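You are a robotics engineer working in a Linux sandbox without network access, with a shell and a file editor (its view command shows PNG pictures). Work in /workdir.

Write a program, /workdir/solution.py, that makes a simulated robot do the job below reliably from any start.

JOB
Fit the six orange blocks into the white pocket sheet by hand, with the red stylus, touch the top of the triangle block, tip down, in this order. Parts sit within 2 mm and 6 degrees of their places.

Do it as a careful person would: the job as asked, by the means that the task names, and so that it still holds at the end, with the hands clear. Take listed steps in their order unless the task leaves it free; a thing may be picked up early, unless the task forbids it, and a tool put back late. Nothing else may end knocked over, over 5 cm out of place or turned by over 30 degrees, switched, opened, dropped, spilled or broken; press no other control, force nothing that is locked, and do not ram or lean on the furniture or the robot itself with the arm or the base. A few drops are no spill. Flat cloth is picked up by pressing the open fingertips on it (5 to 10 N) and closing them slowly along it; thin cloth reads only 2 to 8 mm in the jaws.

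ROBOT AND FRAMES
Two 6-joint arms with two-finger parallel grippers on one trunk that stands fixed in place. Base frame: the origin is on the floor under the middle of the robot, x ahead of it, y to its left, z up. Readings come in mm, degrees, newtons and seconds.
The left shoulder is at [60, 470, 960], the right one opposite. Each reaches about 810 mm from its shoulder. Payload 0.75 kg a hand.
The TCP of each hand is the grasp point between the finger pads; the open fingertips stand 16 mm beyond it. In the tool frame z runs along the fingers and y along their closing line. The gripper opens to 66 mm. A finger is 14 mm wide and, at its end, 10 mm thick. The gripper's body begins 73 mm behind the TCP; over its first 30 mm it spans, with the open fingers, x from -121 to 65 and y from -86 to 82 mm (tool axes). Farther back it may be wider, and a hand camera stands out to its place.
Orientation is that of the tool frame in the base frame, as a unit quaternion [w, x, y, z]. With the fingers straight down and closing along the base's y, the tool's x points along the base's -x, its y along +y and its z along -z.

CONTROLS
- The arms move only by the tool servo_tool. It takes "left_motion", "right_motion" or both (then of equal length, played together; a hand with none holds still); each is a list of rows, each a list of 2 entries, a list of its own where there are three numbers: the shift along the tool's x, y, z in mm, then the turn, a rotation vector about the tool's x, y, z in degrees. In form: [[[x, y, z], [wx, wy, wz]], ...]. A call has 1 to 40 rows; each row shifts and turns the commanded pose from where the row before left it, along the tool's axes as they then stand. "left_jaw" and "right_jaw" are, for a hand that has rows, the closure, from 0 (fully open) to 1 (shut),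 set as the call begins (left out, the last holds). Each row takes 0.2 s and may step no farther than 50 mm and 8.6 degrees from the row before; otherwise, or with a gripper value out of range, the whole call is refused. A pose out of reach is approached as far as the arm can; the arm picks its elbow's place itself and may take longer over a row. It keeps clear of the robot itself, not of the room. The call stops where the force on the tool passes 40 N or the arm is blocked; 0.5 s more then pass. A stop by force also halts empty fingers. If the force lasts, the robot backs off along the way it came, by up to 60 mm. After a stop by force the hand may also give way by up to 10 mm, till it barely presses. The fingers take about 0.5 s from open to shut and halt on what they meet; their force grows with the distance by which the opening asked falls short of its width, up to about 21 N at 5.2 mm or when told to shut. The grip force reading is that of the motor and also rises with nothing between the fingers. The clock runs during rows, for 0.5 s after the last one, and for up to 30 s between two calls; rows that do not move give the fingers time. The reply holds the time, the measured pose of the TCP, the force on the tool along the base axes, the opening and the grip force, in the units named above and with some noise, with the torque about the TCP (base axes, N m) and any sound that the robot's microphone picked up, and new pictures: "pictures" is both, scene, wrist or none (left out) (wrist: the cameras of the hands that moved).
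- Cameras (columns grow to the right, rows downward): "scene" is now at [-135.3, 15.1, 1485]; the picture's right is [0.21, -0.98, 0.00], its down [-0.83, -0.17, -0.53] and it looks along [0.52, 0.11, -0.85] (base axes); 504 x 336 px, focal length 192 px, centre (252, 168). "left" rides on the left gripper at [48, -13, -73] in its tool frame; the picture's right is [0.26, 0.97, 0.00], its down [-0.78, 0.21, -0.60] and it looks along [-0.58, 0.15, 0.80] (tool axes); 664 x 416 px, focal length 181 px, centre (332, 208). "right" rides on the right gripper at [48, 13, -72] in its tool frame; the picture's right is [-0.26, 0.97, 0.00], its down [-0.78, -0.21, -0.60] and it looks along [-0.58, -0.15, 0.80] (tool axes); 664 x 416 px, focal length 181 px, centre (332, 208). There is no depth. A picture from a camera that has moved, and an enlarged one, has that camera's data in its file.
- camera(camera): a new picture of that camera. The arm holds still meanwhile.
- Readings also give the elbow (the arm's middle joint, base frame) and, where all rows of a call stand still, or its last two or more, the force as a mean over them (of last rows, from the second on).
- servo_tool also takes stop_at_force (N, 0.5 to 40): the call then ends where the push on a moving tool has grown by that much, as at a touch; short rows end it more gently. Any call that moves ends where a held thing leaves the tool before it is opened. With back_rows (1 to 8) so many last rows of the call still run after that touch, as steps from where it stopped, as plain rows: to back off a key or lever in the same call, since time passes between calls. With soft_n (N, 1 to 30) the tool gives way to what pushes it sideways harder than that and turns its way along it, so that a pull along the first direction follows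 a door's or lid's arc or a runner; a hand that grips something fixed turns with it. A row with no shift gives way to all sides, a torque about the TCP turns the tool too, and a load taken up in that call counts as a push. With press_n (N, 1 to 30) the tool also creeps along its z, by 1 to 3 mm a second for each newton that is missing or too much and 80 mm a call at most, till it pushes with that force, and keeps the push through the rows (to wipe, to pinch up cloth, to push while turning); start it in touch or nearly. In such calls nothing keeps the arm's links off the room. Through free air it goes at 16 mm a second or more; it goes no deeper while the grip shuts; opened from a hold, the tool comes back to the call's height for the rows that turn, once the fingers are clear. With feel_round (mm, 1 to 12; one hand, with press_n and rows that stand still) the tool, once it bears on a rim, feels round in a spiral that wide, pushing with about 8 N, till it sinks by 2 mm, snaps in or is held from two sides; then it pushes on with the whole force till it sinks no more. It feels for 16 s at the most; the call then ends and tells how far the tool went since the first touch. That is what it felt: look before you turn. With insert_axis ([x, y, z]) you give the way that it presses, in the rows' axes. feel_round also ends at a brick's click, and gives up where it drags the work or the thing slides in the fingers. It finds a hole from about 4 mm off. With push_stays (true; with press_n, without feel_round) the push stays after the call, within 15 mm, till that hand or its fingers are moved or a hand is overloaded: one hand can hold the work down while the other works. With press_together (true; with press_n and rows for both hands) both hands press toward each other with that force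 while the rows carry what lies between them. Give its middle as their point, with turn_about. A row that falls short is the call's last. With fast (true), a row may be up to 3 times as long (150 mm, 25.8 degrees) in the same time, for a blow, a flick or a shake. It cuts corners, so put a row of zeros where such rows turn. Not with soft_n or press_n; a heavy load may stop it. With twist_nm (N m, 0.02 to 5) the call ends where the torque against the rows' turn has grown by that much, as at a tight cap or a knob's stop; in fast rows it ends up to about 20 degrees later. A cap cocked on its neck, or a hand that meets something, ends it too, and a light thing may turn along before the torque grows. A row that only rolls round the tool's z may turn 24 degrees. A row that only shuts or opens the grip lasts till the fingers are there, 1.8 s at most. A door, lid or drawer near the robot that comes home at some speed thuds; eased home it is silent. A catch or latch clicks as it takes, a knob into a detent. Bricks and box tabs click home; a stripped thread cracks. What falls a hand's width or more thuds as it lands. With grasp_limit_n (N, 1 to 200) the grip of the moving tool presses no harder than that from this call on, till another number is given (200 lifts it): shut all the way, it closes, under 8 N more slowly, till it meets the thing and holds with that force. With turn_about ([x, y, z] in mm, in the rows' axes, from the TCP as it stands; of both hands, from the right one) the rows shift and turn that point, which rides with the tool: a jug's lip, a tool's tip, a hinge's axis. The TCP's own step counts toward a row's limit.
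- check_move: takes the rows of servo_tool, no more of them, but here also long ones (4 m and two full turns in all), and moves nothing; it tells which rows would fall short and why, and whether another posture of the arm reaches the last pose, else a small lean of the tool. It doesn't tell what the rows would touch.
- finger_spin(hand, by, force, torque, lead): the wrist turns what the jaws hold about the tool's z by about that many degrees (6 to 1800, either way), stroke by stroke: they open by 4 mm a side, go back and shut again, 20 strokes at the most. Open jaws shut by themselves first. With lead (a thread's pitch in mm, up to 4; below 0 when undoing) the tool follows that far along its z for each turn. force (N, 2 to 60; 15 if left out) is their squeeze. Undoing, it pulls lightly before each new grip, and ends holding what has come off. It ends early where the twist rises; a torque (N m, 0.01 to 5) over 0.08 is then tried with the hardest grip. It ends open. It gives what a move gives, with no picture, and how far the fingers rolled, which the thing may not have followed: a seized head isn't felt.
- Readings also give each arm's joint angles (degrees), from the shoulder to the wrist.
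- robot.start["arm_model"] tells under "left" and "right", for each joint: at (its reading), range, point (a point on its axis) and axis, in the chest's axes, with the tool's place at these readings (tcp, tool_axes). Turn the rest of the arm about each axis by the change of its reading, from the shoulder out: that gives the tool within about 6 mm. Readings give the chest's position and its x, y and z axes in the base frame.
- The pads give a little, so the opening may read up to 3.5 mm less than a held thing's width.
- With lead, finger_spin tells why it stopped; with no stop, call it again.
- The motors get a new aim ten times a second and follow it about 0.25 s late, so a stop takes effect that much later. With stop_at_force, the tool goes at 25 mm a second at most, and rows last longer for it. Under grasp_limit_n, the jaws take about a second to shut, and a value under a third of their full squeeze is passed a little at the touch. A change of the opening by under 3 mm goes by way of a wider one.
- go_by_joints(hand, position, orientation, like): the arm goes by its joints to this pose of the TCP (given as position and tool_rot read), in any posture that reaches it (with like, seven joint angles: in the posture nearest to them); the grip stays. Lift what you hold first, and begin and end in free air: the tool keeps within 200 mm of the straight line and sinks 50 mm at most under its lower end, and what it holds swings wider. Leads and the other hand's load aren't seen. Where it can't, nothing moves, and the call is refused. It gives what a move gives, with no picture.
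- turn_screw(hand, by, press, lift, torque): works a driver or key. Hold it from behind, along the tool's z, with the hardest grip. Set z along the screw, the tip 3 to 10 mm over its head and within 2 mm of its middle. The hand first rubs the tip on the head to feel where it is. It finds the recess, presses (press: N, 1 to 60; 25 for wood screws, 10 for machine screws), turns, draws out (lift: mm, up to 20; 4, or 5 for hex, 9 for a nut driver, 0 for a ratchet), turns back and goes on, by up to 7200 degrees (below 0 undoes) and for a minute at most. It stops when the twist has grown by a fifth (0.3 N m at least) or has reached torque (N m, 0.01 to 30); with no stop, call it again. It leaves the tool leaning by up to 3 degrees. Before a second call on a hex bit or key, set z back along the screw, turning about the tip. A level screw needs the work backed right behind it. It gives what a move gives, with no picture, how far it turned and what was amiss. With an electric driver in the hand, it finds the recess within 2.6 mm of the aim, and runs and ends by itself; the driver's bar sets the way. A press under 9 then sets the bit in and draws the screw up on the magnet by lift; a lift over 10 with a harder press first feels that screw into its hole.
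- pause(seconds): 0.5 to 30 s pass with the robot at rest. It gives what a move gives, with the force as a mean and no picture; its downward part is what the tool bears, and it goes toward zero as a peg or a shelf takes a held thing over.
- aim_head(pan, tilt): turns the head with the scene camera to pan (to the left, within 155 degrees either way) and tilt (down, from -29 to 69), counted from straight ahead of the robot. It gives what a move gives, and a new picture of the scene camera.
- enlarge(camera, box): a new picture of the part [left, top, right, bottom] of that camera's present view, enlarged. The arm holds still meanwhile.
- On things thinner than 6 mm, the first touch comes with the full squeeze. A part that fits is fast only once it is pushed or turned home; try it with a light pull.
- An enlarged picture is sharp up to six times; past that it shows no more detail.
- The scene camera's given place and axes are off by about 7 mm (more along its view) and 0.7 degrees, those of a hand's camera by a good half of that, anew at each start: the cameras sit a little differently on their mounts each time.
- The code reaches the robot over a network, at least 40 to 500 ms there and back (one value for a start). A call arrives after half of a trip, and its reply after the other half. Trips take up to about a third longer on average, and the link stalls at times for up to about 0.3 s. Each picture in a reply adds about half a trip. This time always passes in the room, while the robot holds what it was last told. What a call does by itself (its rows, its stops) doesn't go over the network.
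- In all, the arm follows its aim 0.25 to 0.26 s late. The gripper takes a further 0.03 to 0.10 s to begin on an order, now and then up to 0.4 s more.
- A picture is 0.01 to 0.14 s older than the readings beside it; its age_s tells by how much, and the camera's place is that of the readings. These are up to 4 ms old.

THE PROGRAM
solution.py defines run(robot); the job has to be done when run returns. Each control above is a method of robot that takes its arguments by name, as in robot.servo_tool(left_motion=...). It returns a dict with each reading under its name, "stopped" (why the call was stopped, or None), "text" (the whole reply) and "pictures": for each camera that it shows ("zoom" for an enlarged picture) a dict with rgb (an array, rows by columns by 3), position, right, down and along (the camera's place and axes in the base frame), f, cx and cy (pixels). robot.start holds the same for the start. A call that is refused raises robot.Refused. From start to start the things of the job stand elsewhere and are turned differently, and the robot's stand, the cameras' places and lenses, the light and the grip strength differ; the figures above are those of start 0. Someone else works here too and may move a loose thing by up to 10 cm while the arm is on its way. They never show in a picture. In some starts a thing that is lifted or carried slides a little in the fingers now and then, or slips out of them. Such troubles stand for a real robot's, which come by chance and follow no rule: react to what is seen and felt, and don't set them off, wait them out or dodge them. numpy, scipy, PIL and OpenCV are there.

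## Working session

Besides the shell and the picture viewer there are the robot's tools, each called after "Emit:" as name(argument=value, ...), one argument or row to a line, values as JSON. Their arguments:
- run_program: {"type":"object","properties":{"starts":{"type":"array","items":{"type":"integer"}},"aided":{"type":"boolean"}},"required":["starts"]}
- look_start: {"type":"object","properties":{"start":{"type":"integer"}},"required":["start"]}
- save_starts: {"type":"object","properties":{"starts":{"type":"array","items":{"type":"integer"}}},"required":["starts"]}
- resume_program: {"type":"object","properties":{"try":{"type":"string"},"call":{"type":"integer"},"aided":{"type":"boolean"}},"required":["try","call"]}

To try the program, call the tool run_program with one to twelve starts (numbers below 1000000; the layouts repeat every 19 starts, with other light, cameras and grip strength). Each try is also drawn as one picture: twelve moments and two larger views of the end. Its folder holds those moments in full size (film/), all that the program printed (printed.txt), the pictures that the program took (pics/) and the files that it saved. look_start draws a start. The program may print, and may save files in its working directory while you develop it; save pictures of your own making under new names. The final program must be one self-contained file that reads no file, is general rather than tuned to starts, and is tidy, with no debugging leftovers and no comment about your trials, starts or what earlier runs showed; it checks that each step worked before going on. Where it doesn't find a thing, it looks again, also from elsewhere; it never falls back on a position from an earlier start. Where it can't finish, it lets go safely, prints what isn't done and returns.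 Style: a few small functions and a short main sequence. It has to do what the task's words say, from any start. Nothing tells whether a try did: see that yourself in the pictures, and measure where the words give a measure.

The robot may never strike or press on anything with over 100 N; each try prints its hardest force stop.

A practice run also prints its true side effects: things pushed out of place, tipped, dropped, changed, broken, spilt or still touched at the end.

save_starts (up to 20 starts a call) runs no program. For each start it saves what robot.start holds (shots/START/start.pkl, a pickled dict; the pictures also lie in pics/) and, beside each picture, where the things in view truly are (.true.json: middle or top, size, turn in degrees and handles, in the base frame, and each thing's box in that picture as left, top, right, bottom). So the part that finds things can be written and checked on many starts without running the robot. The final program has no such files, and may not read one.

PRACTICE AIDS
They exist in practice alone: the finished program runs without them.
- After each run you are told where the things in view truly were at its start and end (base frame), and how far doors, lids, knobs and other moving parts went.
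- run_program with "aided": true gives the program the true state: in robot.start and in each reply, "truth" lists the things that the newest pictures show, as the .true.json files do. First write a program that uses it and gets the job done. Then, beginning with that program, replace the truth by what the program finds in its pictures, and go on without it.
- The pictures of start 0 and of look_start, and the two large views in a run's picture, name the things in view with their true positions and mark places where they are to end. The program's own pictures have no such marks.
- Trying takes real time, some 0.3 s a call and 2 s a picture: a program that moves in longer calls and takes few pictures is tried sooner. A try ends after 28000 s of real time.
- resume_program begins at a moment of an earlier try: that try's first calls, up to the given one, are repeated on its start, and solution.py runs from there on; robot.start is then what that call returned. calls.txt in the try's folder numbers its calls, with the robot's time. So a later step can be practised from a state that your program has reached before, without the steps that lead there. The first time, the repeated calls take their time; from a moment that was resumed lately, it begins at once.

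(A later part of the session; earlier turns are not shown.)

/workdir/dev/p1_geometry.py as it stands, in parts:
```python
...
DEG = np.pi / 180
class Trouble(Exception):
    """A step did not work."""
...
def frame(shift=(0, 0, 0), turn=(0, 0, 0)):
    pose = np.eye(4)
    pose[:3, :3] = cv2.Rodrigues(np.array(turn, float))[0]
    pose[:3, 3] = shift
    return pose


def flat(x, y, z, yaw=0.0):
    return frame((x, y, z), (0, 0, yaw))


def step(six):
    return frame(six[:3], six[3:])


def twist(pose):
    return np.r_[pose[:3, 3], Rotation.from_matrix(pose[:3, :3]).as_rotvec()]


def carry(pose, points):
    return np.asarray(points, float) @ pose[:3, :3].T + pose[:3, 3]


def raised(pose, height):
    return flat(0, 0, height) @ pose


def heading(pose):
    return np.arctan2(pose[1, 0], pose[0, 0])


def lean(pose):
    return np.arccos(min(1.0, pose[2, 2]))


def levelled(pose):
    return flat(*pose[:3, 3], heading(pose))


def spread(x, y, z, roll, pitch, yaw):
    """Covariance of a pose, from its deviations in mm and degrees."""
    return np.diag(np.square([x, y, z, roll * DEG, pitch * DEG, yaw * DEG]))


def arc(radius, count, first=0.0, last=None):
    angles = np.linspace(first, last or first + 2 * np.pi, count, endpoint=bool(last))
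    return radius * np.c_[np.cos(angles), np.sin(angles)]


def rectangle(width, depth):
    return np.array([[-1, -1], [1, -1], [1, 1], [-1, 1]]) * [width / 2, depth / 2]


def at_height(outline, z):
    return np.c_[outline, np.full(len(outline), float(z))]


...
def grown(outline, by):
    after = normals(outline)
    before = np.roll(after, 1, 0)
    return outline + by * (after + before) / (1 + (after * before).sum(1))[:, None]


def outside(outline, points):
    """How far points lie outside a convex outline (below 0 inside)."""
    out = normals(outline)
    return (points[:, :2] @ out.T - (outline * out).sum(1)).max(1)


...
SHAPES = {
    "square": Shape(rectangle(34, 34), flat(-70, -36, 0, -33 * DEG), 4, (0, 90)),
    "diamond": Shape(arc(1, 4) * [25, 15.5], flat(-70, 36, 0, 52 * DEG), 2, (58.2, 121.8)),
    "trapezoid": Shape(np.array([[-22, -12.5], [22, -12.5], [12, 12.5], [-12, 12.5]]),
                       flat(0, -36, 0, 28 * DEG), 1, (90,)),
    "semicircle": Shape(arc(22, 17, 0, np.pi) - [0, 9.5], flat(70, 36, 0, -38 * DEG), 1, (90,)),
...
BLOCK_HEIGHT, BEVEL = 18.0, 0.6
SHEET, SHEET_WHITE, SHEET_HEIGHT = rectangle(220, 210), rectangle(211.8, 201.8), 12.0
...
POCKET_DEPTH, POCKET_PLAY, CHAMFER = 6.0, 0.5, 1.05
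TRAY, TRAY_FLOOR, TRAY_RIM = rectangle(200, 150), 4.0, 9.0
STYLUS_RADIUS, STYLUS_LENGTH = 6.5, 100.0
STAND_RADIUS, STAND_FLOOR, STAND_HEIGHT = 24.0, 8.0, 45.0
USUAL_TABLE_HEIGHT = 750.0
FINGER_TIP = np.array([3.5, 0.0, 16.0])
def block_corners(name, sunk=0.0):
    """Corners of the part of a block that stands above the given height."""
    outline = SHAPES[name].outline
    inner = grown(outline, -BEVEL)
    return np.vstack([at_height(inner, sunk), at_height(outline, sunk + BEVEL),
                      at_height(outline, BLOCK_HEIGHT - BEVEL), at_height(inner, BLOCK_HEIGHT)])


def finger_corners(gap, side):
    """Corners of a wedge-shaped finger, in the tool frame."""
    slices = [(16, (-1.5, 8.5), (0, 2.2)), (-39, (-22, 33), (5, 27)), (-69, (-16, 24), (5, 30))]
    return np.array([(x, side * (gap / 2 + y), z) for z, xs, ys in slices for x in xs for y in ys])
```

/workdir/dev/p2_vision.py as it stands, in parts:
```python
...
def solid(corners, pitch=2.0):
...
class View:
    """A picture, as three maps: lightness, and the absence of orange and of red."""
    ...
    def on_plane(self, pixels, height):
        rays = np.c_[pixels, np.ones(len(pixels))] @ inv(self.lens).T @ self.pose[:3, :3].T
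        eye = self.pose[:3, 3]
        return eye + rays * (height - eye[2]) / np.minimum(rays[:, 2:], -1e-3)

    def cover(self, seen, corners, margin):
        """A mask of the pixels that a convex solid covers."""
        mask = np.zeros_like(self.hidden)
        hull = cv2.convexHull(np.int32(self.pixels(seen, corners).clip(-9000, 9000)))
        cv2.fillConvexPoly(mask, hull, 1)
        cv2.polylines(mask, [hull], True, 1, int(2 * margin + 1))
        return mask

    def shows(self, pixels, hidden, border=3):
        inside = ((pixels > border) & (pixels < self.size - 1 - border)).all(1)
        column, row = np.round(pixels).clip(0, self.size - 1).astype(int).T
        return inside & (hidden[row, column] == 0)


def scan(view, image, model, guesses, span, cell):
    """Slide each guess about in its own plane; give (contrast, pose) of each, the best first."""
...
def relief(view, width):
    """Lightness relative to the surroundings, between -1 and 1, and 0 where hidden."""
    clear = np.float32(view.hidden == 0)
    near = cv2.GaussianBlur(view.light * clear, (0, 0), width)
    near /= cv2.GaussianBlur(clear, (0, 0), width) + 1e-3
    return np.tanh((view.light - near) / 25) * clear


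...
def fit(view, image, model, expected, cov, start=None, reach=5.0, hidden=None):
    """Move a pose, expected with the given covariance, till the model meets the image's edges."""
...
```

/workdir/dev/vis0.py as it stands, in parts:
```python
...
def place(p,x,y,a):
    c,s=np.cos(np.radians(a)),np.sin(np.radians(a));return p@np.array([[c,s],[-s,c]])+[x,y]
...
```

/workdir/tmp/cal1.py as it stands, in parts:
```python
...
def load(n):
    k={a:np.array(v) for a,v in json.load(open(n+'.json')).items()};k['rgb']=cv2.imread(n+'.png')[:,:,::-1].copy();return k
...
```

```bash
cd /workdir
cat > dev/p3_arm.py <<'EOF'


# ---------------------------------------------------------------- the arms
# Joints: shoulder turn, upper arm's lean, elbow's bend, forearm roll, wrist bend, wrist roll.

UPPER_ARM, FOREARM, HAND = 305.9, 300.0, 199.7
LOWEST_JOINTS = np.array([-120, -60, 22, -120, 14, -165]) * DEG
HIGHEST_JOINTS = np.array([120, 79, 160, 120, 104, 165]) * DEG
FULL_GAP = 66.0


def about_y(angle):
    return frame(turn=(0, angle, 0))


def tool_pose(joints):
    """The tool's pose from the shoulder."""
    turn, upper, elbow, roll, bend, spin = joints
    return (flat(0, 0, 0, turn) @ about_y(upper) @ frame((0, 0, UPPER_ARM), (0, elbow, 0))
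            @ flat(0, 0, FOREARM, roll) @ about_y(bend) @ flat(0, 0, HAND, spin))


def joints_for(pose):
    """The joints for a pose from the shoulder; out of reach, the nearest with a bent elbow."""
    wrist = pose[:3, 3] - HAND * pose[:3, 2]
    cosine = (wrist @ wrist - UPPER_ARM ** 2 - FOREARM ** 2) / (2 * UPPER_ARM * FOREARM)
    elbow = np.arccos(np.clip(cosine, -1, np.cos(12 * DEG)))
    turn = np.arctan2(wrist[1], wrist[0])
    upper = (np.arctan2(norm(wrist[:2]), wrist[2])
             - np.arctan2(FOREARM * np.sin(elbow), UPPER_ARM + FOREARM * np.cos(elbow)))
    rest = (flat(0, 0, 0, turn) @ about_y(upper + elbow)).T @ pose
    return np.array([turn, upper, elbow, np.arctan2(rest[1, 2], rest[0, 2]),
                     np.arccos(np.clip(rest[2, 2], -1, 1)), np.arctan2(rest[2, 1], -rest[2, 0])])


def between(first, last, share):
    """Joints on the straight way between two postures; the wrist roll keeps inside its range."""
    start, end = tool_pose(first), tool_pose(last)
    axis = start[:3, 2] + share * (end[:3, 2] - start[:3, 2])
    pose = frame(start[:3, 3] + share * (end[:3, 3] - start[:3, 3]))
    pose[:3, 2] = axis / norm(axis)
    return np.r_[joints_for(pose)[:5], first[5] + share * (last[5] - first[5])]


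def pointing(tilt):
    """A tool that points down, tilted toward +x; its camera is on the -x side."""
    return about_y(np.pi - tilt)


class Arm:
    """An arm with its camera. Its readings are off, so their errors are tracked by a Kalman
    filter: six joint offsets, the shoulder's shift, and six for the camera's mount."""

    def __init__(self, robot, side):
        self.robot, self.side = robot, side
        start = robot.start
        self.shoulder = np.add(start["chest position"], start["arm_model"][side]["point"][1])
        self.errors = np.zeros(15)
        self.cov = np.diag(np.r_[np.array([2, 1.5, 1.5, 4, 3, 4]) * DEG, [12] * 3, [4] * 3, [0.4 * DEG] * 3] ** 2)
        self.band = np.array([0.3, 0.6, 0.4, 0.1, 0.15, 0.3]) * DEG
        self.lead = np.zeros(6)
        self.note(start)
        self.mount = inv(frame(self.shoulder) @ tool_pose(self.joints)) @ View(start["pictures"][side]).pose
        self.load = np.zeros((0, 3))

    def note(self, reply):
        turn = Rotation.from_quat(np.roll(reply[self.side + "_tool_rot"], -1)).as_rotvec()
        self.joints = joints_for(frame(reply[self.side + "_position"] - self.shoulder, turn))
        self.gap = reply[self.side + "_finger_gap"]

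    def tool(self, joints=None, errors=None):
        joints = self.joints if joints is None else joints
        errors = self.errors if errors is None else errors
        return frame(self.shoulder + errors[6:9]) @ tool_pose(joints + errors[:6])

    def eye(self, errors=None):
        """The camera's pose in the tool frame."""
        return self.mount @ step((self.errors if errors is None else errors)[9:])

    def posture(self, pose):
        return joints_for(frame(-self.shoulder - self.errors[6:9]) @ pose) - self.errors[:6]

    def reaches(self, pose):
        joints = self.posture(pose)
        return (joints > LOWEST_JOINTS).all() and (joints < HIGHEST_JOINTS).all()

    def follow(self, commands, **options):
        """Send joint commands as rows; keep track of how far they lead the joints."""
        before = self.joints
        poses = [tool_pose(joints) for joints in [self.joints + self.lead, *commands]]
        steps = [twist(inv(a) @ b) for a, b in zip(poses, poses[1:])]
        rows = [[six[:3].tolist(), (six[3:] / DEG).tolist()] for six in steps]
        for first in range(0, len(rows), 40):
            reply = self.robot.servo_tool(**{self.side + "_motion": rows[first:first + 40]}, **options)
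            self.note(reply)
            if reply["stopped"]:
                break
        self.overrun = commands[-1] - self.joints
        self.lead = self.overrun.clip(-self.band, self.band)
        travel = min(1.0, abs(self.joints - before).max() / (20 * DEG))
        self.cov[:9, :9] += (0.05 + travel) * np.diag(np.r_[[0.15 * DEG] * 6, [0.4] * 3] ** 2)
        return reply

    def route(self, goal, pace):
        """Commands for the way to a pose; each joint is led by the dead band of its friction."""
        first, last = self.joints, self.posture(goal)
        fine = [tool_pose(between(first, last, share)) for share in np.linspace(0, 1, 11)]
        sizes = [twist(inv(a) @ b) for a, b in zip(fine, fine[1:])]
        count = int(10 * max(max(norm(s[:3]) / pace, norm(s[3:]) / (6 * DEG)) for s in sizes)) + 1
        way = np.array([between(first, last, share) for share in np.linspace(0, 1, count + 1)])
        return way[1:] + self.band * (np.diff(way, axis=0) * count / (0.1 * DEG)).clip(-1, 1)

    def move(self, goal, pace=30.0):
        reply = self.follow(self.route(goal, pace))
        if reply["stopped"]:
            raise Trouble(f"the {self.side} arm was stopped: {reply['stopped']}")

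    def miss(self, goal):
        """How far the fingertips are from their place: sideways (with the turn), and in height."""
        tips = FINGER_TIP + at_height(rectangle(36, 36), 0)
        off = carry(self.tool(), tips) - carry(goal, tips)
        return norm(off[:, :2], axis=1).max(), abs(off[:, 2].mean())

    def settle(self, goal, within, tries=6):
        for _ in range(tries):
            sideways, height = self.miss(goal)
            log("   settle %.2f %.2f" % (sideways, height), (self.posture(goal) - self.joints) / DEG)  #D
            if sideways < within and height < within + 0.5:
                break
            self.move(goal, 10.0)

    def grip(self, gap):
        closure = float(np.clip(1 - gap / FULL_GAP, 0, 1))
        self.follow([self.joints + self.lead] * 4, **{self.side + "_jaw": closure})

    def feel_friction(self):
        """Measure each joint's dead band by rocking all joints to and fro."""
        middle, overruns = self.joints, []
        for sign in (1, -1, 1, -1, 1):
            centre = middle + sign * np.array([1, 1, -1, 1, 1, 1]) * 1.5 * DEG
            self.follow(np.linspace(self.joints + self.lead, centre, 5)[1:])
            overruns.append(self.overrun)
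            self.lead = self.overrun
        self.band = abs(np.diff(overruns, axis=0)).mean(0).clip(0, 2.4 * DEG) / 2
        self.lead = np.sign(np.array([1, 1, -1, 1, 1, 1])) * self.band
        log(self.side, "band", self.band / DEG, "overruns", np.array(overruns) / DEG)  #D

    def look(self, points=None):
        """A picture from the hand, enlarged round the given points, with the fingers masked."""
        if points is None:
            picture = self.robot.camera(camera=self.side)["pictures"][self.side]
        else:
            picture = enlarged(self.robot, self.side, self.tool() @ self.eye(), points)
        view = View(picture)
        self.joints = joints_for(frame(-self.shoulder) @ view.pose @ inv(self.mount))
        view.pose = self.tool() @ self.eye()
        for side in (-1, 1):
            view.hidden |= view.cover(inv(self.eye()), finger_corners(self.gap, side), view.lens[0, 0] / 60)
        return view

    def calibrate(self, view, model, seen_with, start, reach, enough):
        """Fit a thing whose pose in the camera depends on the errors, and learn them from it."""
        expected = seen_with(self.errors)
        slopes = np.transpose([twist(inv(expected) @ seen_with(self.errors + 1e-4 * unit)) * 1e4
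                               for unit in np.eye(15)])
        cov = slopes @ self.cov @ slopes.T + spread(0.02, 0.02, 0.02, 0.01, 0.01, 0.01)
        result = fit(view, view.light, model, expected, cov, start, reach)
        before = self.tool()  #D
        if result.share >= enough:
            gain = self.cov @ slopes.T @ inv(cov)
            self.errors += gain @ twist(inv(expected) @ result.seen)
            self.cov -= gain @ (cov - result.cov) @ gain.T
            view.pose = self.tool() @ self.eye()
        log("  calib %s share %.2f n %d" % (self.side, result.share, result.count), self.tool()[:3, 3] - before[:3, 3], twist(self.tool() @ inv(before))[3:] / DEG)  #D
        draw(view, model, result.seen, "cal")  #D
        return result.share >= enough


def enlarged(robot, camera, pose, points):
    """A picture enlarged round the given points, for a camera with this pose."""
    whole = robot.start["pictures"][camera]
    size = np.array(whole["rgb"].shape[1::-1])
    seen = carry(inv(pose), points)
    pixels = seen[:, :2] / np.maximum(seen[:, 2:], 5) * whole["f"] + [whole["cx"], whole["cy"]]
    low, high = pixels.min(0).clip(0, size), pixels.max(0).clip(0, size)
    half = size / 2 * np.clip(((high - low) / size).max(), 1 / 6, 1)
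    centre = np.clip((low + high) / 2, half, size - half)
    box = np.round(np.r_[centre - half, centre + half]).astype(int).tolist()
    return robot.enlarge(camera=camera, box=box)["pictures"]["zoom"]


def ball(centre, radius):
    return centre + radius * np.vstack([np.eye(3), -np.eye(3)])
EOF
cat > dev/p4_survey.py <<'EOF'


# ---------------------------------------------------------------- the room

def presence(image):
    """A colour map flattened to 0 (without the colour) and -1 (with it)."""
    return (image / 50 + 0.4).clip(-1, 0)


def blobs(view, image, height):
    """Middles and radii of the coloured patches, on a plane at the given height."""
    count, labels = cv2.connectedComponents(np.uint8(image < -35))
    for label in range(1, count):
        pixels = np.argwhere(labels == label)[:, ::-1]
        if len(pixels) >= 6:
            points = view.on_plane(pixels, height)
            middle = (points.min(0) + points.max(0)) / 2
            yield middle, norm(points - middle, axis=1).max()


def match_block(view, name, guesses, span, cov):
    """The best fit of a block's outline near the guessed poses, with its pose in the room."""
    model = solid(block_corners(name))
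    seen = [inv(view.pose) @ guess for guess in guesses]
    pixel = norm(seen[0][:3, 3]) / view.lens[0, 0]
    rough = scan(view, presence(view.orange), model, seen, span, 1.2)[:3]
    fits = [fit(view, view.orange, model, pose, cov, reach=3 / pixel) for _, pose in rough]
    best = max(fits, key=lambda result: result.share)
    return best.share, view.pose @ best.seen


class Room:
    """Where things are, as the head camera sees them."""

    def __init__(self, robot, arms):
        self.robot, self.arms = robot, arms
        self.sheet = self.tray = self.stylus = self.case = None
        self.loose, self.seated = {}, set()
        self.aim(0, 55)

    def aim(self, pan, tilt):
        """Turn the head. The camera's error is kept, since it lies in the mount."""
        self.robot.aim_head(pan=pan, tilt=tilt)

    def look(self, points=None):
        if points is None:
            view = View(self.robot.camera(camera="scene")["pictures"]["scene"])
            self.eye = view.pose
        else:
            view = View(enlarged(self.robot, "scene", self.eye @ self.mount, points))
        view.pose = view.pose @ self.mount
        return view

    mount = np.eye(4)

    @property
    def table(self):
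        return self.sheet[2, 3] - SHEET_HEIGHT

    def support(self, point):
        """The height of what a block would stand on at this point."""
        for pose, outline, height in ((self.sheet, SHEET, SHEET_HEIGHT), (self.tray, TRAY, TRAY_FLOOR)):
            if pose is not None and outside(outline, carry(inv(pose), [point]))[0] < 0:
                return self.table + height
        return self.table

    def pocket(self, name):
        """The pose of a block that sits in its pocket."""
        return raised(self.sheet @ SHAPES[name].pocket, -POCKET_DEPTH)

    def within_reach(self, point):
        return point[0] > 100 and min(norm((point - arm.shoulder)[:2]) for arm in self.arms) < 760

    def sheet_near(self, guess, margin):
        view = self.look(carry(guess, at_height(grown(SHEET, margin), 0)))
        seen = inv(view.pose) @ guess
        guesses = [seen @ flat(0, 0, 0, yaw * DEG) for yaw in range(-4, 5, 2)]
        start = scan(view, relief(view, 12), sheet_sketch, guesses, 20, 1.5)[0][1]
        return view, fit(view, view.light, sheet_model, start, spread(30, 30, 30, 3, 3, 5), reach=6)

    def sheet_guesses(self, whole):
        if self.sheet is not None:
            yield self.sheet
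        height = USUAL_TABLE_HEIGHT + SHEET_HEIGHT if self.sheet is None else self.sheet[2, 3]
        guesses = [inv(whole.pose) @ flat(420, 0, height, yaw * DEG) for yaw in range(0, 360, 6)]
        for _, seen in scan(whole, relief(whole, 4), sheet_sketch, guesses, 450, 3.5)[:4]:
            yield whole.pose @ seen

    def find_sheet(self, whole):
        """Find the sheet; the first time, its being level corrects the camera's axes."""
        for guess in self.sheet_guesses(whole):
            view, result = self.sheet_near(guess, 25)
            log("sheet share %.2f" % result.share)  #D
            if result.share > 0.6:
                break
        else:
            raise Trouble("the pocket sheet is not in view")
        if self.sheet is None:
            error = np.cross((view.pose @ result.seen)[:3, 2], [0, 0, 1])
            self.mount = frame(turn=view.pose[:3, :3].T @ error)
            view.pose, whole.pose = view.pose @ self.mount, whole.pose @ self.mount
            self.case = self.sheet = levelled(view.pose @ result.seen)
        found = view.pose @ result.seen
        if norm(carry(found, at_height(SHEET, 0))[:, :2] - carry(self.sheet, at_height(SHEET, 0))[:, :2], axis=1).max() > 4:
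            self.sheet = flat(*found[:2, 3], self.sheet[2, 3], heading(found))
        view.pose = self.sheet @ inv(result.seen)
        return view

    def find_tray(self, whole):
        guesses = [inv(whole.pose) @ flat(420, 0, self.table, yaw * DEG) for yaw in range(0, 180, 4)]
        contrast, seen = scan(whole, relief(whole, 4), tray_model, guesses, 400, 3.5)[0]
        result = fit(whole, whole.light, tray_model, seen, spread(5, 5, 0.01, 0.01, 0.01, 3), reach=2)
        self.tray = whole.pose @ result.seen if contrast > 0.95 else None

    def sits(self, view, name):
        """Whether this block is seen to sit flat in its pocket."""
        model = solid(block_corners(name, POCKET_DEPTH))
        expected = inv(view.pose) @ self.pocket(name)
        result = fit(view, view.orange, model, expected, spread(0.6, 0.6, 2, 4, 4, 2), reach=5)
        top = block_corners(name)[-len(SHAPES[name].outline):]
        off = abs(carry(inv(expected) @ result.seen, top) - top).max(0)
        if result.share > 0.3: log("  sits? %s share %.2f" % (name, result.share), off)  #D
        return result.share > 0.7 and off.max() < 2.0

    def close_views(self, spots):
        """Pair each spot with an enlarged picture that shows it."""
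        views = []
        for middle, radius in spots:
            points = ball(middle, radius + 12)
            shown = [v for v in views if v.shows(v.pixels(inv(v.pose), points), v.hidden).all()]
            if not shown:
                near = [ball(m, r + 15) for m, r in spots if norm(m - middle) < 150]
                views.append(self.look(np.vstack(near)))
            yield (shown or views[-1:])[0], middle, radius

    def find_blocks(self, whole):
        wanted = [name for name in SHAPES if name not in self.seated]
        spots = [(middle, radius) for middle, radius in blobs(whole, whole.orange, self.table + 12)
                 if self.within_reach(middle) and 8 < radius < 110 and not
                 any(norm(middle - self.pocket(name)[:3, 3]) + radius < 50 for name in self.seated)]
        matches = []
        for (view, middle, radius), name in itertools.product(self.close_views(spots), wanted):
            guesses = [flat(*middle[:2], self.support(middle), yaw * DEG)
                       for yaw in range(0, 360 // SHAPES[name].folds, 8)]
            matches.append((*match_block(view, name, guesses, max(8, radius - 15),
                                         spread(5, 5, 1.5, 3, 3, 10)), name))
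        self.loose = {}
        for share, pose, name in sorted(matches, key=lambda match: -match[0]):
            taken = [*self.loose.values(), *map(self.pocket, self.seated)]
            if share > 0.55 and name not in self.loose and all(norm((pose - other)[:2, 3]) > 18 for other in taken):
                self.loose[name] = levelled(pose)
                log("  %s %.2f" % (name, share), pose[:3, 3], "yaw %.1f lean %.1f" % (heading(pose) / DEG, lean(pose) / DEG), "next", max([m[0] for m in matches if m[2] != name and norm((m[1] - pose)[:2, 3]) < 18], default=0).__round__(2))  #D

    def find_stylus(self, whole):
        middle_height = self.table + (STAND_HEIGHT + STAND_FLOOR + STYLUS_LENGTH) / 2
        spots = [(middle, max(radius, 45)) for middle, radius in blobs(whole, whole.red, middle_height)
                 if self.within_reach(middle) and radius > 12]
        matches = [match_stylus(view, flat(*middle[:2], self.table + STAND_FLOOR), radius)
                   for view, middle, radius in self.close_views(spots)]
        share, pose = max(matches, key=lambda match: match[0], default=(0, None))
        self.stylus = levelled(pose) if share > 0.6 else None
        log("  stylus", [round(m[0], 2) for m in matches], None if pose is None else pose[:3, 3])  #D

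    def survey(self):
        whole = self.look()
        sheet_view = self.find_sheet(whole)
        self.seated = {name for name in SHAPES if self.sits(sheet_view, name)}
        self.find_tray(whole)
        self.find_blocks(whole)
        self.find_stylus(whole)
        log("survey: sheet", self.sheet[:3, 3], heading(self.sheet) / DEG, "seated", sorted(self.seated), "loose", sorted(self.loose))  #D


def stylus_corners(first):
    """Corners of the red part of the stylus, from the given distance above its tip."""
    ring = arc(STYLUS_RADIUS, 24)
    return np.vstack([at_height(ring, first), at_height(ring, STYLUS_LENGTH - 1),
                      at_height(grown(ring, -1), STYLUS_LENGTH)])


def match_stylus(view, guess, span):
    """The best fit of the standing stylus near a guessed pose, with its pose in the room."""
    model = solid(stylus_corners(STAND_HEIGHT - STAND_FLOOR))
    seen = scan(view, presence(view.red), model, [inv(view.pose) @ guess], span, 1.2)[0][1]
    pixel = norm(seen[:3, 3]) / view.lens[0, 0]
    result = fit(view, view.red, model, seen, spread(5, 5, 1, 1, 1, 0.01), reach=3 / pixel)
    draw(view, model, result.seen, "sty")  #D
    return result.share, view.pose @ result.seen
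EOF
cat > dev/harness.py <<'EOF'
# development only: logging, recording and drawing
import pickle as _pk, time as _time, os as _os
np.set_printoptions(precision=2, suppress=True, linewidth=200)
_calls = []
DRAW = False
def log(*a): print("[%d]" % len(_calls), *a)
def draw(view, model, seen, tag):
    if not DRAW: return
    im = np.uint8(np.clip(np.exp(view.light / 130) - 60, 0, 255))
    im = np.dstack([im, im, np.uint8(np.clip(im - view.orange * .5 - view.red, 0, 255))])
    im[view.hidden > 0, 0] = np.maximum(im[view.hidden > 0, 0], 90)
    im = cv2.resize(im, None, fx=2, fy=2, interpolation=cv2.INTER_CUBIC)
    for u in view.pixels(seen, model(seen)[0]).clip(-999, 9999): cv2.circle(im, tuple(np.int32((u * 2 + .5) * 8)), 10, (0, 255, 0), -1, cv2.LINE_AA, 3)
    cv2.imwrite("/workdir/tmp/draw/%03d_%s.png" % (len(_calls), tag), im)
class _Recorder:
    def __init__(s, robot): s._r = robot; s.start = robot.start; s.Refused = robot.Refused; s.truth = None
    def __getattr__(s, name):
        def call(**k):
            r = getattr(s._r, name)(**k)
            if r.get("truth"): s.truth = r["truth"]
            rec = dict(r); rec["pictures"] = {c: {**p, "rgb": cv2.imencode(".png", p["rgb"])[1]} for c, p in r.get("pictures", {}).items()}
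            _calls.append((name, k, rec))
            if r.get("stopped"): log("STOPPED", r["stopped"])
            return r
        return call
_run = run
def run(robot):
    t = _time.time()
    try: _run(_Recorder(robot))
    finally:
        print("real time %.0f s, calls %d, pictures %d" % (_time.time() - t, len(_calls), sum(len(c[2]["pictures"]) for c in _calls)))
        if not getattr(robot, "replay", False) is True: _pk.dump((robot.start, _calls), open("calls.pkl", "wb"))
EOF
cat > dev/build.sh <<'EOF'
#!/bin/bash
cd /workdir/dev
if [ "$1" = final ]; then cat p[1-6]_*.py | grep -v '#D$' > ../solution.py
else cat p[1-6]_*.py $1 harness.py > ../solution.py; fi
python3 -m py_compile ../solution.py && wc -l ../solution.py
EOF
chmod +x dev/build.sh
cat > dev/replay.py <<'EOF'
import sys,pickle,cv2,os,glob,shutil
sys.path.insert(0,'/workdir');import solution as S
run=glob.glob('/workdir/runs/%s*'%sys.argv[1])[0]
start,calls=pickle.load(open(run+'/calls.pkl','rb'))
class R:
    replay=True;Refused=type('Refused',(Exception,),{})
    def __init__(s):s.start=start;s.i=0
    def __getattr__(s,name):
        def call(**k):
            if s.i>=len(calls) or calls[s.i][0]!=name: print('replay diverges at',s.i,name);os._exit(0)
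            r=dict(calls[s.i][2]);s.i+=1
            r['pictures']={c:{**p,'rgb':cv2.imdecode(p['rgb'],1)} for c,p in r['pictures'].items()};return r
        return call
shutil.rmtree('/workdir/tmp/draw',True);os.makedirs('/workdir/tmp/draw');S.DRAW=True
sys.stdout.reconfigure(line_buffering=True)
S.run(R())
EOF
cat > dev/p5_plan.py <<'EOF'


# ---------------------------------------------------------------- planning

def lattice(xs, ys, zs, pitch=13):
    axes = [np.linspace(a, b, int((b - a) / pitch) + 2) for a, b in (xs, ys, zs)]
    return np.stack(np.meshgrid(*axes), -1).reshape(-1, 3)


# The gripper's rail, camera, bracket and wrist, as points in the tool frame.
BODY = np.vstack([lattice((-40, 45), (-88, 88), (-103, -73)), lattice((35, 65), (-27, 27), (-86, -60)),
                  lattice((-121, -45), (-26, 26), (-120, -73)), lattice((-35, 35), (-35, 35), (-200, -115), 16)])
# The case behind the sheet and the gear beside it, in the sheet's frame: outline and height.
KEEP_OUT = [(rectangle(700, 500) + [-20, 407], 95.0), (rectangle(700, 400) + [-20, 420], 125.0),
            (rectangle(400, 400) + [520, 370], 40.0)]
GRIP_HEIGHT = POCKET_DEPTH + 1.5

# A grasp: the tool's pose in the thing's frame, the thing's width in the jaws, and a cost.
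Grasp = namedtuple("Grasp", "arm pose width cost")
# A transfer: take the block with this grasp and opening, and leave it at this pose.
Transfer = namedtuple("Transfer", "cost name grasp opening target")


def finger_points(gap):
    backs = np.array([0, 4, 8, 13, 19, 26, 34, 44, 55, 70, 85])
    return np.array([(x, side * (gap / 2 + y), 16 - back) for back in backs for side in (-1, 1)
                     for x in np.linspace(-3.5 - 0.36 * min(back, 55), 10.5 + 0.42 * min(back, 55), 4)
                     for y in (0, 4 + 0.43 * min(back, 55))])


def obstacles(room, without=()):
    """Everything to keep clear of, as outlines in the room with the height of their top."""
    things = [(room.sheet, SHEET, room.table + SHEET_HEIGHT), (np.eye(4), rectangle(9e3, 9e3), room.table)]
    things += [(room.case, outline, room.table + height) for outline, height in KEEP_OUT]
    if room.tray is not None:
        things.append((room.tray, TRAY, room.table + TRAY_RIM))
    if room.stylus is not None:
        things += [(room.stylus, arc(STAND_RADIUS + 1, 12), room.table + STAND_FLOOR),
                   (room.stylus, arc(13, 12), room.table + STAND_HEIGHT)]
        if "stylus" not in without:
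            things.append((room.stylus, arc(STYLUS_RADIUS + 3, 12), room.stylus[2, 3] + STYLUS_LENGTH))
    blocks = {**room.loose, **{name: room.pocket(name) for name in room.seated}}
    things += [(pose, SHAPES[name].outline, pose[2, 3] + BLOCK_HEIGHT)
               for name, pose in blocks.items() if name not in without]
    return [(carry(pose, at_height(outline, 0))[:, :2], top) for pose, outline, top in things]


def room_for(points, things, headroom):
    """The least sideways distance to the things, from points that are not above them."""
    least = 99.0
    for outline, top in things:
        low = points[points[:, 2] < top + headroom]
        if len(low):
            least = min(least, outside(outline, low).min())
    return least


def clearance(tool, gap, things):
    return min(room_for(carry(tool, finger_points(gap)), things, 0.7),
               room_for(carry(tool, BODY), things, 8) - 6)


def pose_cost(arm, tool, gap, things):
    """How awkward a tool pose is; infinite where it is out of reach or not clear."""
    if not (arm.reaches(tool) and arm.reaches(raised(tool, 25))):
        return np.inf
    room = clearance(tool, gap, things)
    if room < 0.5:
        return np.inf
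    joints = arm.posture(tool) / DEG
    return max(0, 5 - room) + max(0, 35 - joints[2]) / 8 + max(0, 28 - joints[4]) / 8 + abs(joints[5]) / 200


def block_grasps(name, arms):
    """Grasps along the block's grip lines, and (less good) across its longest span."""
    shape, grasps = SHAPES[name], []
    lines = [(angle, 0) for angle in shape.grips] + [(0, 8)] * (shape.folds <= 2)
    for (angle, cost), flip in itertools.product(lines, (-90, 90)):
        turn = flat(0, 0, 0, (angle + flip) * DEG)
        x, y, _ = carry(inv(turn), at_height(shape.outline, 0)).T
        contacts = x[y > y.max() - 0.1], x[y < y.min() + 0.1]
        middle = (max(map(min, contacts)) + min(map(max, contacts))) / 2
        for arm, tilt, higher in itertools.product(arms, (0, 8, 16, 24, 32, -8), (0, 5.5)):
            tips = frame((middle, (y.max() + y.min()) / 2, GRIP_HEIGHT + higher + 7 * abs(np.sin(tilt * DEG))))
            pose = turn @ tips @ pointing(tilt * DEG) @ frame(-FINGER_TIP)
            grasps.append(Grasp(arm, pose, np.ptp(y), cost + higher + (tilt / 16) ** 2))
    return grasps


def takings(grasps, pose, things):
    """The ways to take a thing that lies at this pose: (cost, grasp, opening), the best first."""
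    ways = []
    for grasp in grasps:
        cost, opening = min((pose_cost(grasp.arm, pose @ grasp.pose, grasp.width + spare, things) + extra,
                             grasp.width + spare) for spare, extra in ((14, 0), (7, 2)))
        if cost < np.inf:
            ways.append((cost + grasp.cost, grasp, opening))
    return sorted(ways, key=lambda way: way[0])


def best_place(grasp, poses, things):
    """The best of these poses to let go of the thing at, with its cost."""
    return min(((pose_cost(grasp.arm, pose @ grasp.pose, grasp.width + 10, things), pose) for pose in poses),
               key=lambda place: place[0], default=(np.inf, None))


def pocket_poses(room, name):
    folds = SHAPES[name].folds
    return [room.pocket(name) @ flat(0, 0, 0, 2 * np.pi * fold / folds) for fold in range(folds)]


def free_spots(room, name):
    """Places on the tray and on the sheet's margins where a block can wait."""
    spots = list(carry(room.sheet, [(x, -76, 0) for x in (-35, 0, 35)] + [(x, 78, 0) for x in (-35, 35)]))
    if room.tray is not None:
        spots += list(carry(room.tray, lattice((-62, 62), (-37, 37), (TRAY_FLOOR, TRAY_FLOOR), 40)[::2]))
    things = obstacles(room, [name])
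    return [spot for spot in spots if room_for(spot[None], things, -8) > 36]


def relay(room, name, firsts, seconds, things):
    """The best transfer to a spot from where a second grasp can bring the block to its pocket."""
    spots = [flat(*spot, yaw * DEG) for spot in free_spots(room, name) for yaw in range(0, 360, 20)]
    onward = [min((cost + pose_cost(grasp.arm, spot @ grasp.pose, grasp.width + 14, things)
                   for cost, grasp in seconds[:3]), default=np.inf) for spot in spots]
    options = [Transfer(cost + rest + 4 + pose_cost(grasp.arm, spot @ grasp.pose, grasp.width + 10, things)
                        + norm((spot - room.pocket(name))[:2, 3]) / 500, name, grasp, opening, spot)
               for cost, grasp, opening in firsts[:4] for spot, rest in zip(spots, onward) if rest < np.inf]
    return min(options, key=lambda option: option.cost, default=None)


def plan_block(room, name):
    """The cheapest way to bring a block to its pocket, or a stage nearer to it."""
    things = obstacles(room, [name])
    grasps = block_grasps(name, room.arms)
    places = {id(grasp): best_place(grasp, pocket_poses(room, name), things) for grasp in grasps}
    firsts = takings(grasps, room.loose[name], things)
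    options = [Transfer(cost + grasp.cost + places[id(grasp)][0], name, grasp, opening, places[id(grasp)][1])
               for cost, grasp, opening in firsts]
    seconds = sorted(((2 * grasp.cost + places[id(grasp)][0], grasp) for grasp in grasps), key=lambda way: way[0])
    if firsts and min(option.cost for option in options) > firsts[0][0] + seconds[0][0] + 4:
        options.append(relay(room, name, firsts, seconds, things))
    return min((option for option in options if option and option.cost < np.inf),
               key=lambda option: option.cost, default=None)
EOF
cat > tmp/t2.py <<'EOF'
import pickle,time,json,sys
exec(''.join(open(f'dev/{n}.py').read() for n in('p1_geometry','p2_vision','p3_arm','p4_survey','p5_plan')))
np.set_printoptions(precision=1,suppress=True,linewidth=200)
def truth(s):
    T={}
    for c in ['scene','left','right']:
        for t in json.load(open(f'shots/{s}/pics/000_{c}.true.json'))['things']:T[t['name']]=t
    return T
def mkroom(s):
    class Rb:
        start=pickle.load(open(f'shots/{s}/start.pkl','rb'))
        def aim_head(s,**k):return dict(pictures=dict(scene=s.start['pictures']['scene']))
    T=truth(s);rb=Rb();arms=[Arm(rb,h) for h in('left','right')];room=Room(rb,arms)
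    room.case=room.sheet=flat(*T['pocket sheet']['centre'][:2],762,-np.pi/2)
    t=T.get('block tray',dict(centre=[307,-82],yaw=-88));room.tray=flat(*t['centre'][:2],750,t['yaw']*DEG)
    room.stylus=flat(*T.get('red stylus',T.get('stylus stand'))['centre'][:2],758)
    room.loose={n:flat(*T[n+' block']['centre'][:2],T[n+' block']['foot_top_z'][0],T[n+' block']['yaw']*DEG) for n in SHAPES}
    return room
if __name__=='__main__':
  for s in map(int,sys.argv[1:]):
    room=mkroom(s);t0=time.time();out=[]
    for it in range(14):
        P=[p for p in (plan_block(room,n) for n in room.loose) if p]
        if not P:break
        p=min(P,key=lambda p:p.cost);direct=norm((p.target-room.pocket(p.name))[:3,3])<1
        out.append('%s:%s%d%s(%.0f)'%(p.name[:3],p.grasp.arm.side[0],round(np.arccos(-p.grasp.pose[2,2])/DEG),'' if direct else '>relay',p.cost))
        if direct:room.seated.add(p.name);del room.loose[p.name]
        else:room.loose[p.name]=p.target
    print(s,' '.join(out),'LEFT' if room.loose else '',*room.loose,'%.0fs'%(time.time()-t0),flush=True)
EOF
(python3 tmp/t2.py 0 2 4 6 8 10 12 14 16 18 > tmp/o1.txt &  python3 tmp/t2.py 1 3 5 7 9 11 13 15 17 > tmp/o2.txt; wait); cat tmp/o1.txt tmp/o2.txt | sort -n
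```

```text
Still running in the background as job /tmp/bash_jobs.1000/8701e6b1fa5f (pid 1554).
```

```bash
cd /workdir; ls; ls dev tmp runs; cat /tmp/bash_jobs.1000/8701e6b1fa5f/rc 2>/dev/null; ps aux | grep python | head; cat tmp/o1.txt tmp/o2.txt
```

```text
dev
pics
runs
shots
solution.py
start0
tmp
dev:
__pycache__
base.py
build.sh
harness.py
kin.py
p1_geometry.py
p2_vision.py
p3_arm.py
p4_survey.py
p5_plan.py
replay.py
vis0.py

runs:
002_start1
003_start0
004_start0
005_start0
006_start0

tmp:
a.png
all_left.png
all_scene.png
an1.py
an2.py
an3.py
an5.py
an6.py
b.png
cal1.pkl
cal1.py
cal2.py
cal3.pkl
cal3.py
cal4.py
o1.txt
o2.txt
post.pkl
t1.py
t2.py
v.py
agent     1593  0.0  0.0   4320  2588 ?        S    07:56   0:00 grep python
0 dia:l8(1) pen:l8(1) sem:l16(5) tri:r0>relay(5) tri:l0(0) squ:r8>relay(5) squ:l0(0) tra:r8>relay(6) tra:l0(0)  69s
2 pen:r8(1) sem:r24(7) tri:l32(14) tra:r24(22) LEFT square diamond 48s
4 pen:r0(0) sem:r8(2) tra:r16(4) tri:r24(5) dia:r0>relay(6) dia:l8(1) squ:r32(10)  60s
6 sem:l8(2) pen:l16(4) dia:r0>relay(6) dia:l8(1) tra:r8>relay(6) tra:l8(1) LEFT square triangle 62s
8 pen:l0(0) dia:l0(0) sem:l0(0) squ:l0(1) tri:r0>relay(5) tri:l0(0) tra:r0>relay(5) tra:l0(0)  114s
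10 pen:l0(0) sem:l0(0) squ:l8(2) dia:l16(3) tri:r0>relay(4) tri:l0(0) tra:r16>relay(9) tra:l0(0)  79s
12 dia:l0(1) sem:l0(1) pen:l8(1) squ:r8>relay(5) squ:l0(0) tri:l24(6) tra:r16>relay(8) tra:l0(1)  74s
14 pen:r0(0) sem:r16(5) squ:r8>relay(6) squ:l0(0) tri:r8>relay(6) tri:l8(1) tra:r24(7) LEFT diamond 55s
1 dia:l0(0) sem:l0(1) pen:l16(2) tri:r8>relay(5) tri:l0(0) tra:r8>relay(6) tra:l0(1) squ:r16>relay(6) squ:l0(0)  66s
3 pen:r16(2) dia:l24(5) sem:r24(5) tri:r0>relay(6) tri:l8(1) squ:r0>relay(6) squ:l8(1) tra:r16>relay(9) tra:l8(1)  71s
5 sem:l0(1) pen:l16(2) dia:l16(4) tri:r0>relay(6) tri:l8(1) squ:r0>relay(6) squ:l8(1) tra:r32>relay(14) tra:l0(0)  62s
7 pen:l0(0) sem:l0(1) tri:l0(1) dia:l8(1) squ:l16(3) tra:r0>relay(5) tra:l0(0)  48s
9 pen:l16(3) sem:l8(3) dia:r16>relay(8) dia:l8(1) LEFT square trapezoid triangle 43s
11 sem:l0(1) pen:l16(3) dia:l24(5) tra:r8>relay(6) tra:l8(1) LEFT square triangle 58s
13 pen:r8(1) dia:l8(2) squ:l16(4) tri:r0>relay(5) tri:l0(0) tra:r8>relay(5) tra:l0(0) sem:l0>relay(10) sem:l0(0)  94s
15 sem:l0(1) dia:l8(1) pen:l8(1) tri:r8>relay(5) tri:l0(0) squ:r16>relay(6) squ:l0(0) tra:r16>relay(6) tra:l0(0)  76s
17 pen:r32(8) dia:l32(10) sem:r8>relay(25) sem:l16(18) LEFT square trapezoid triangle 38s
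```

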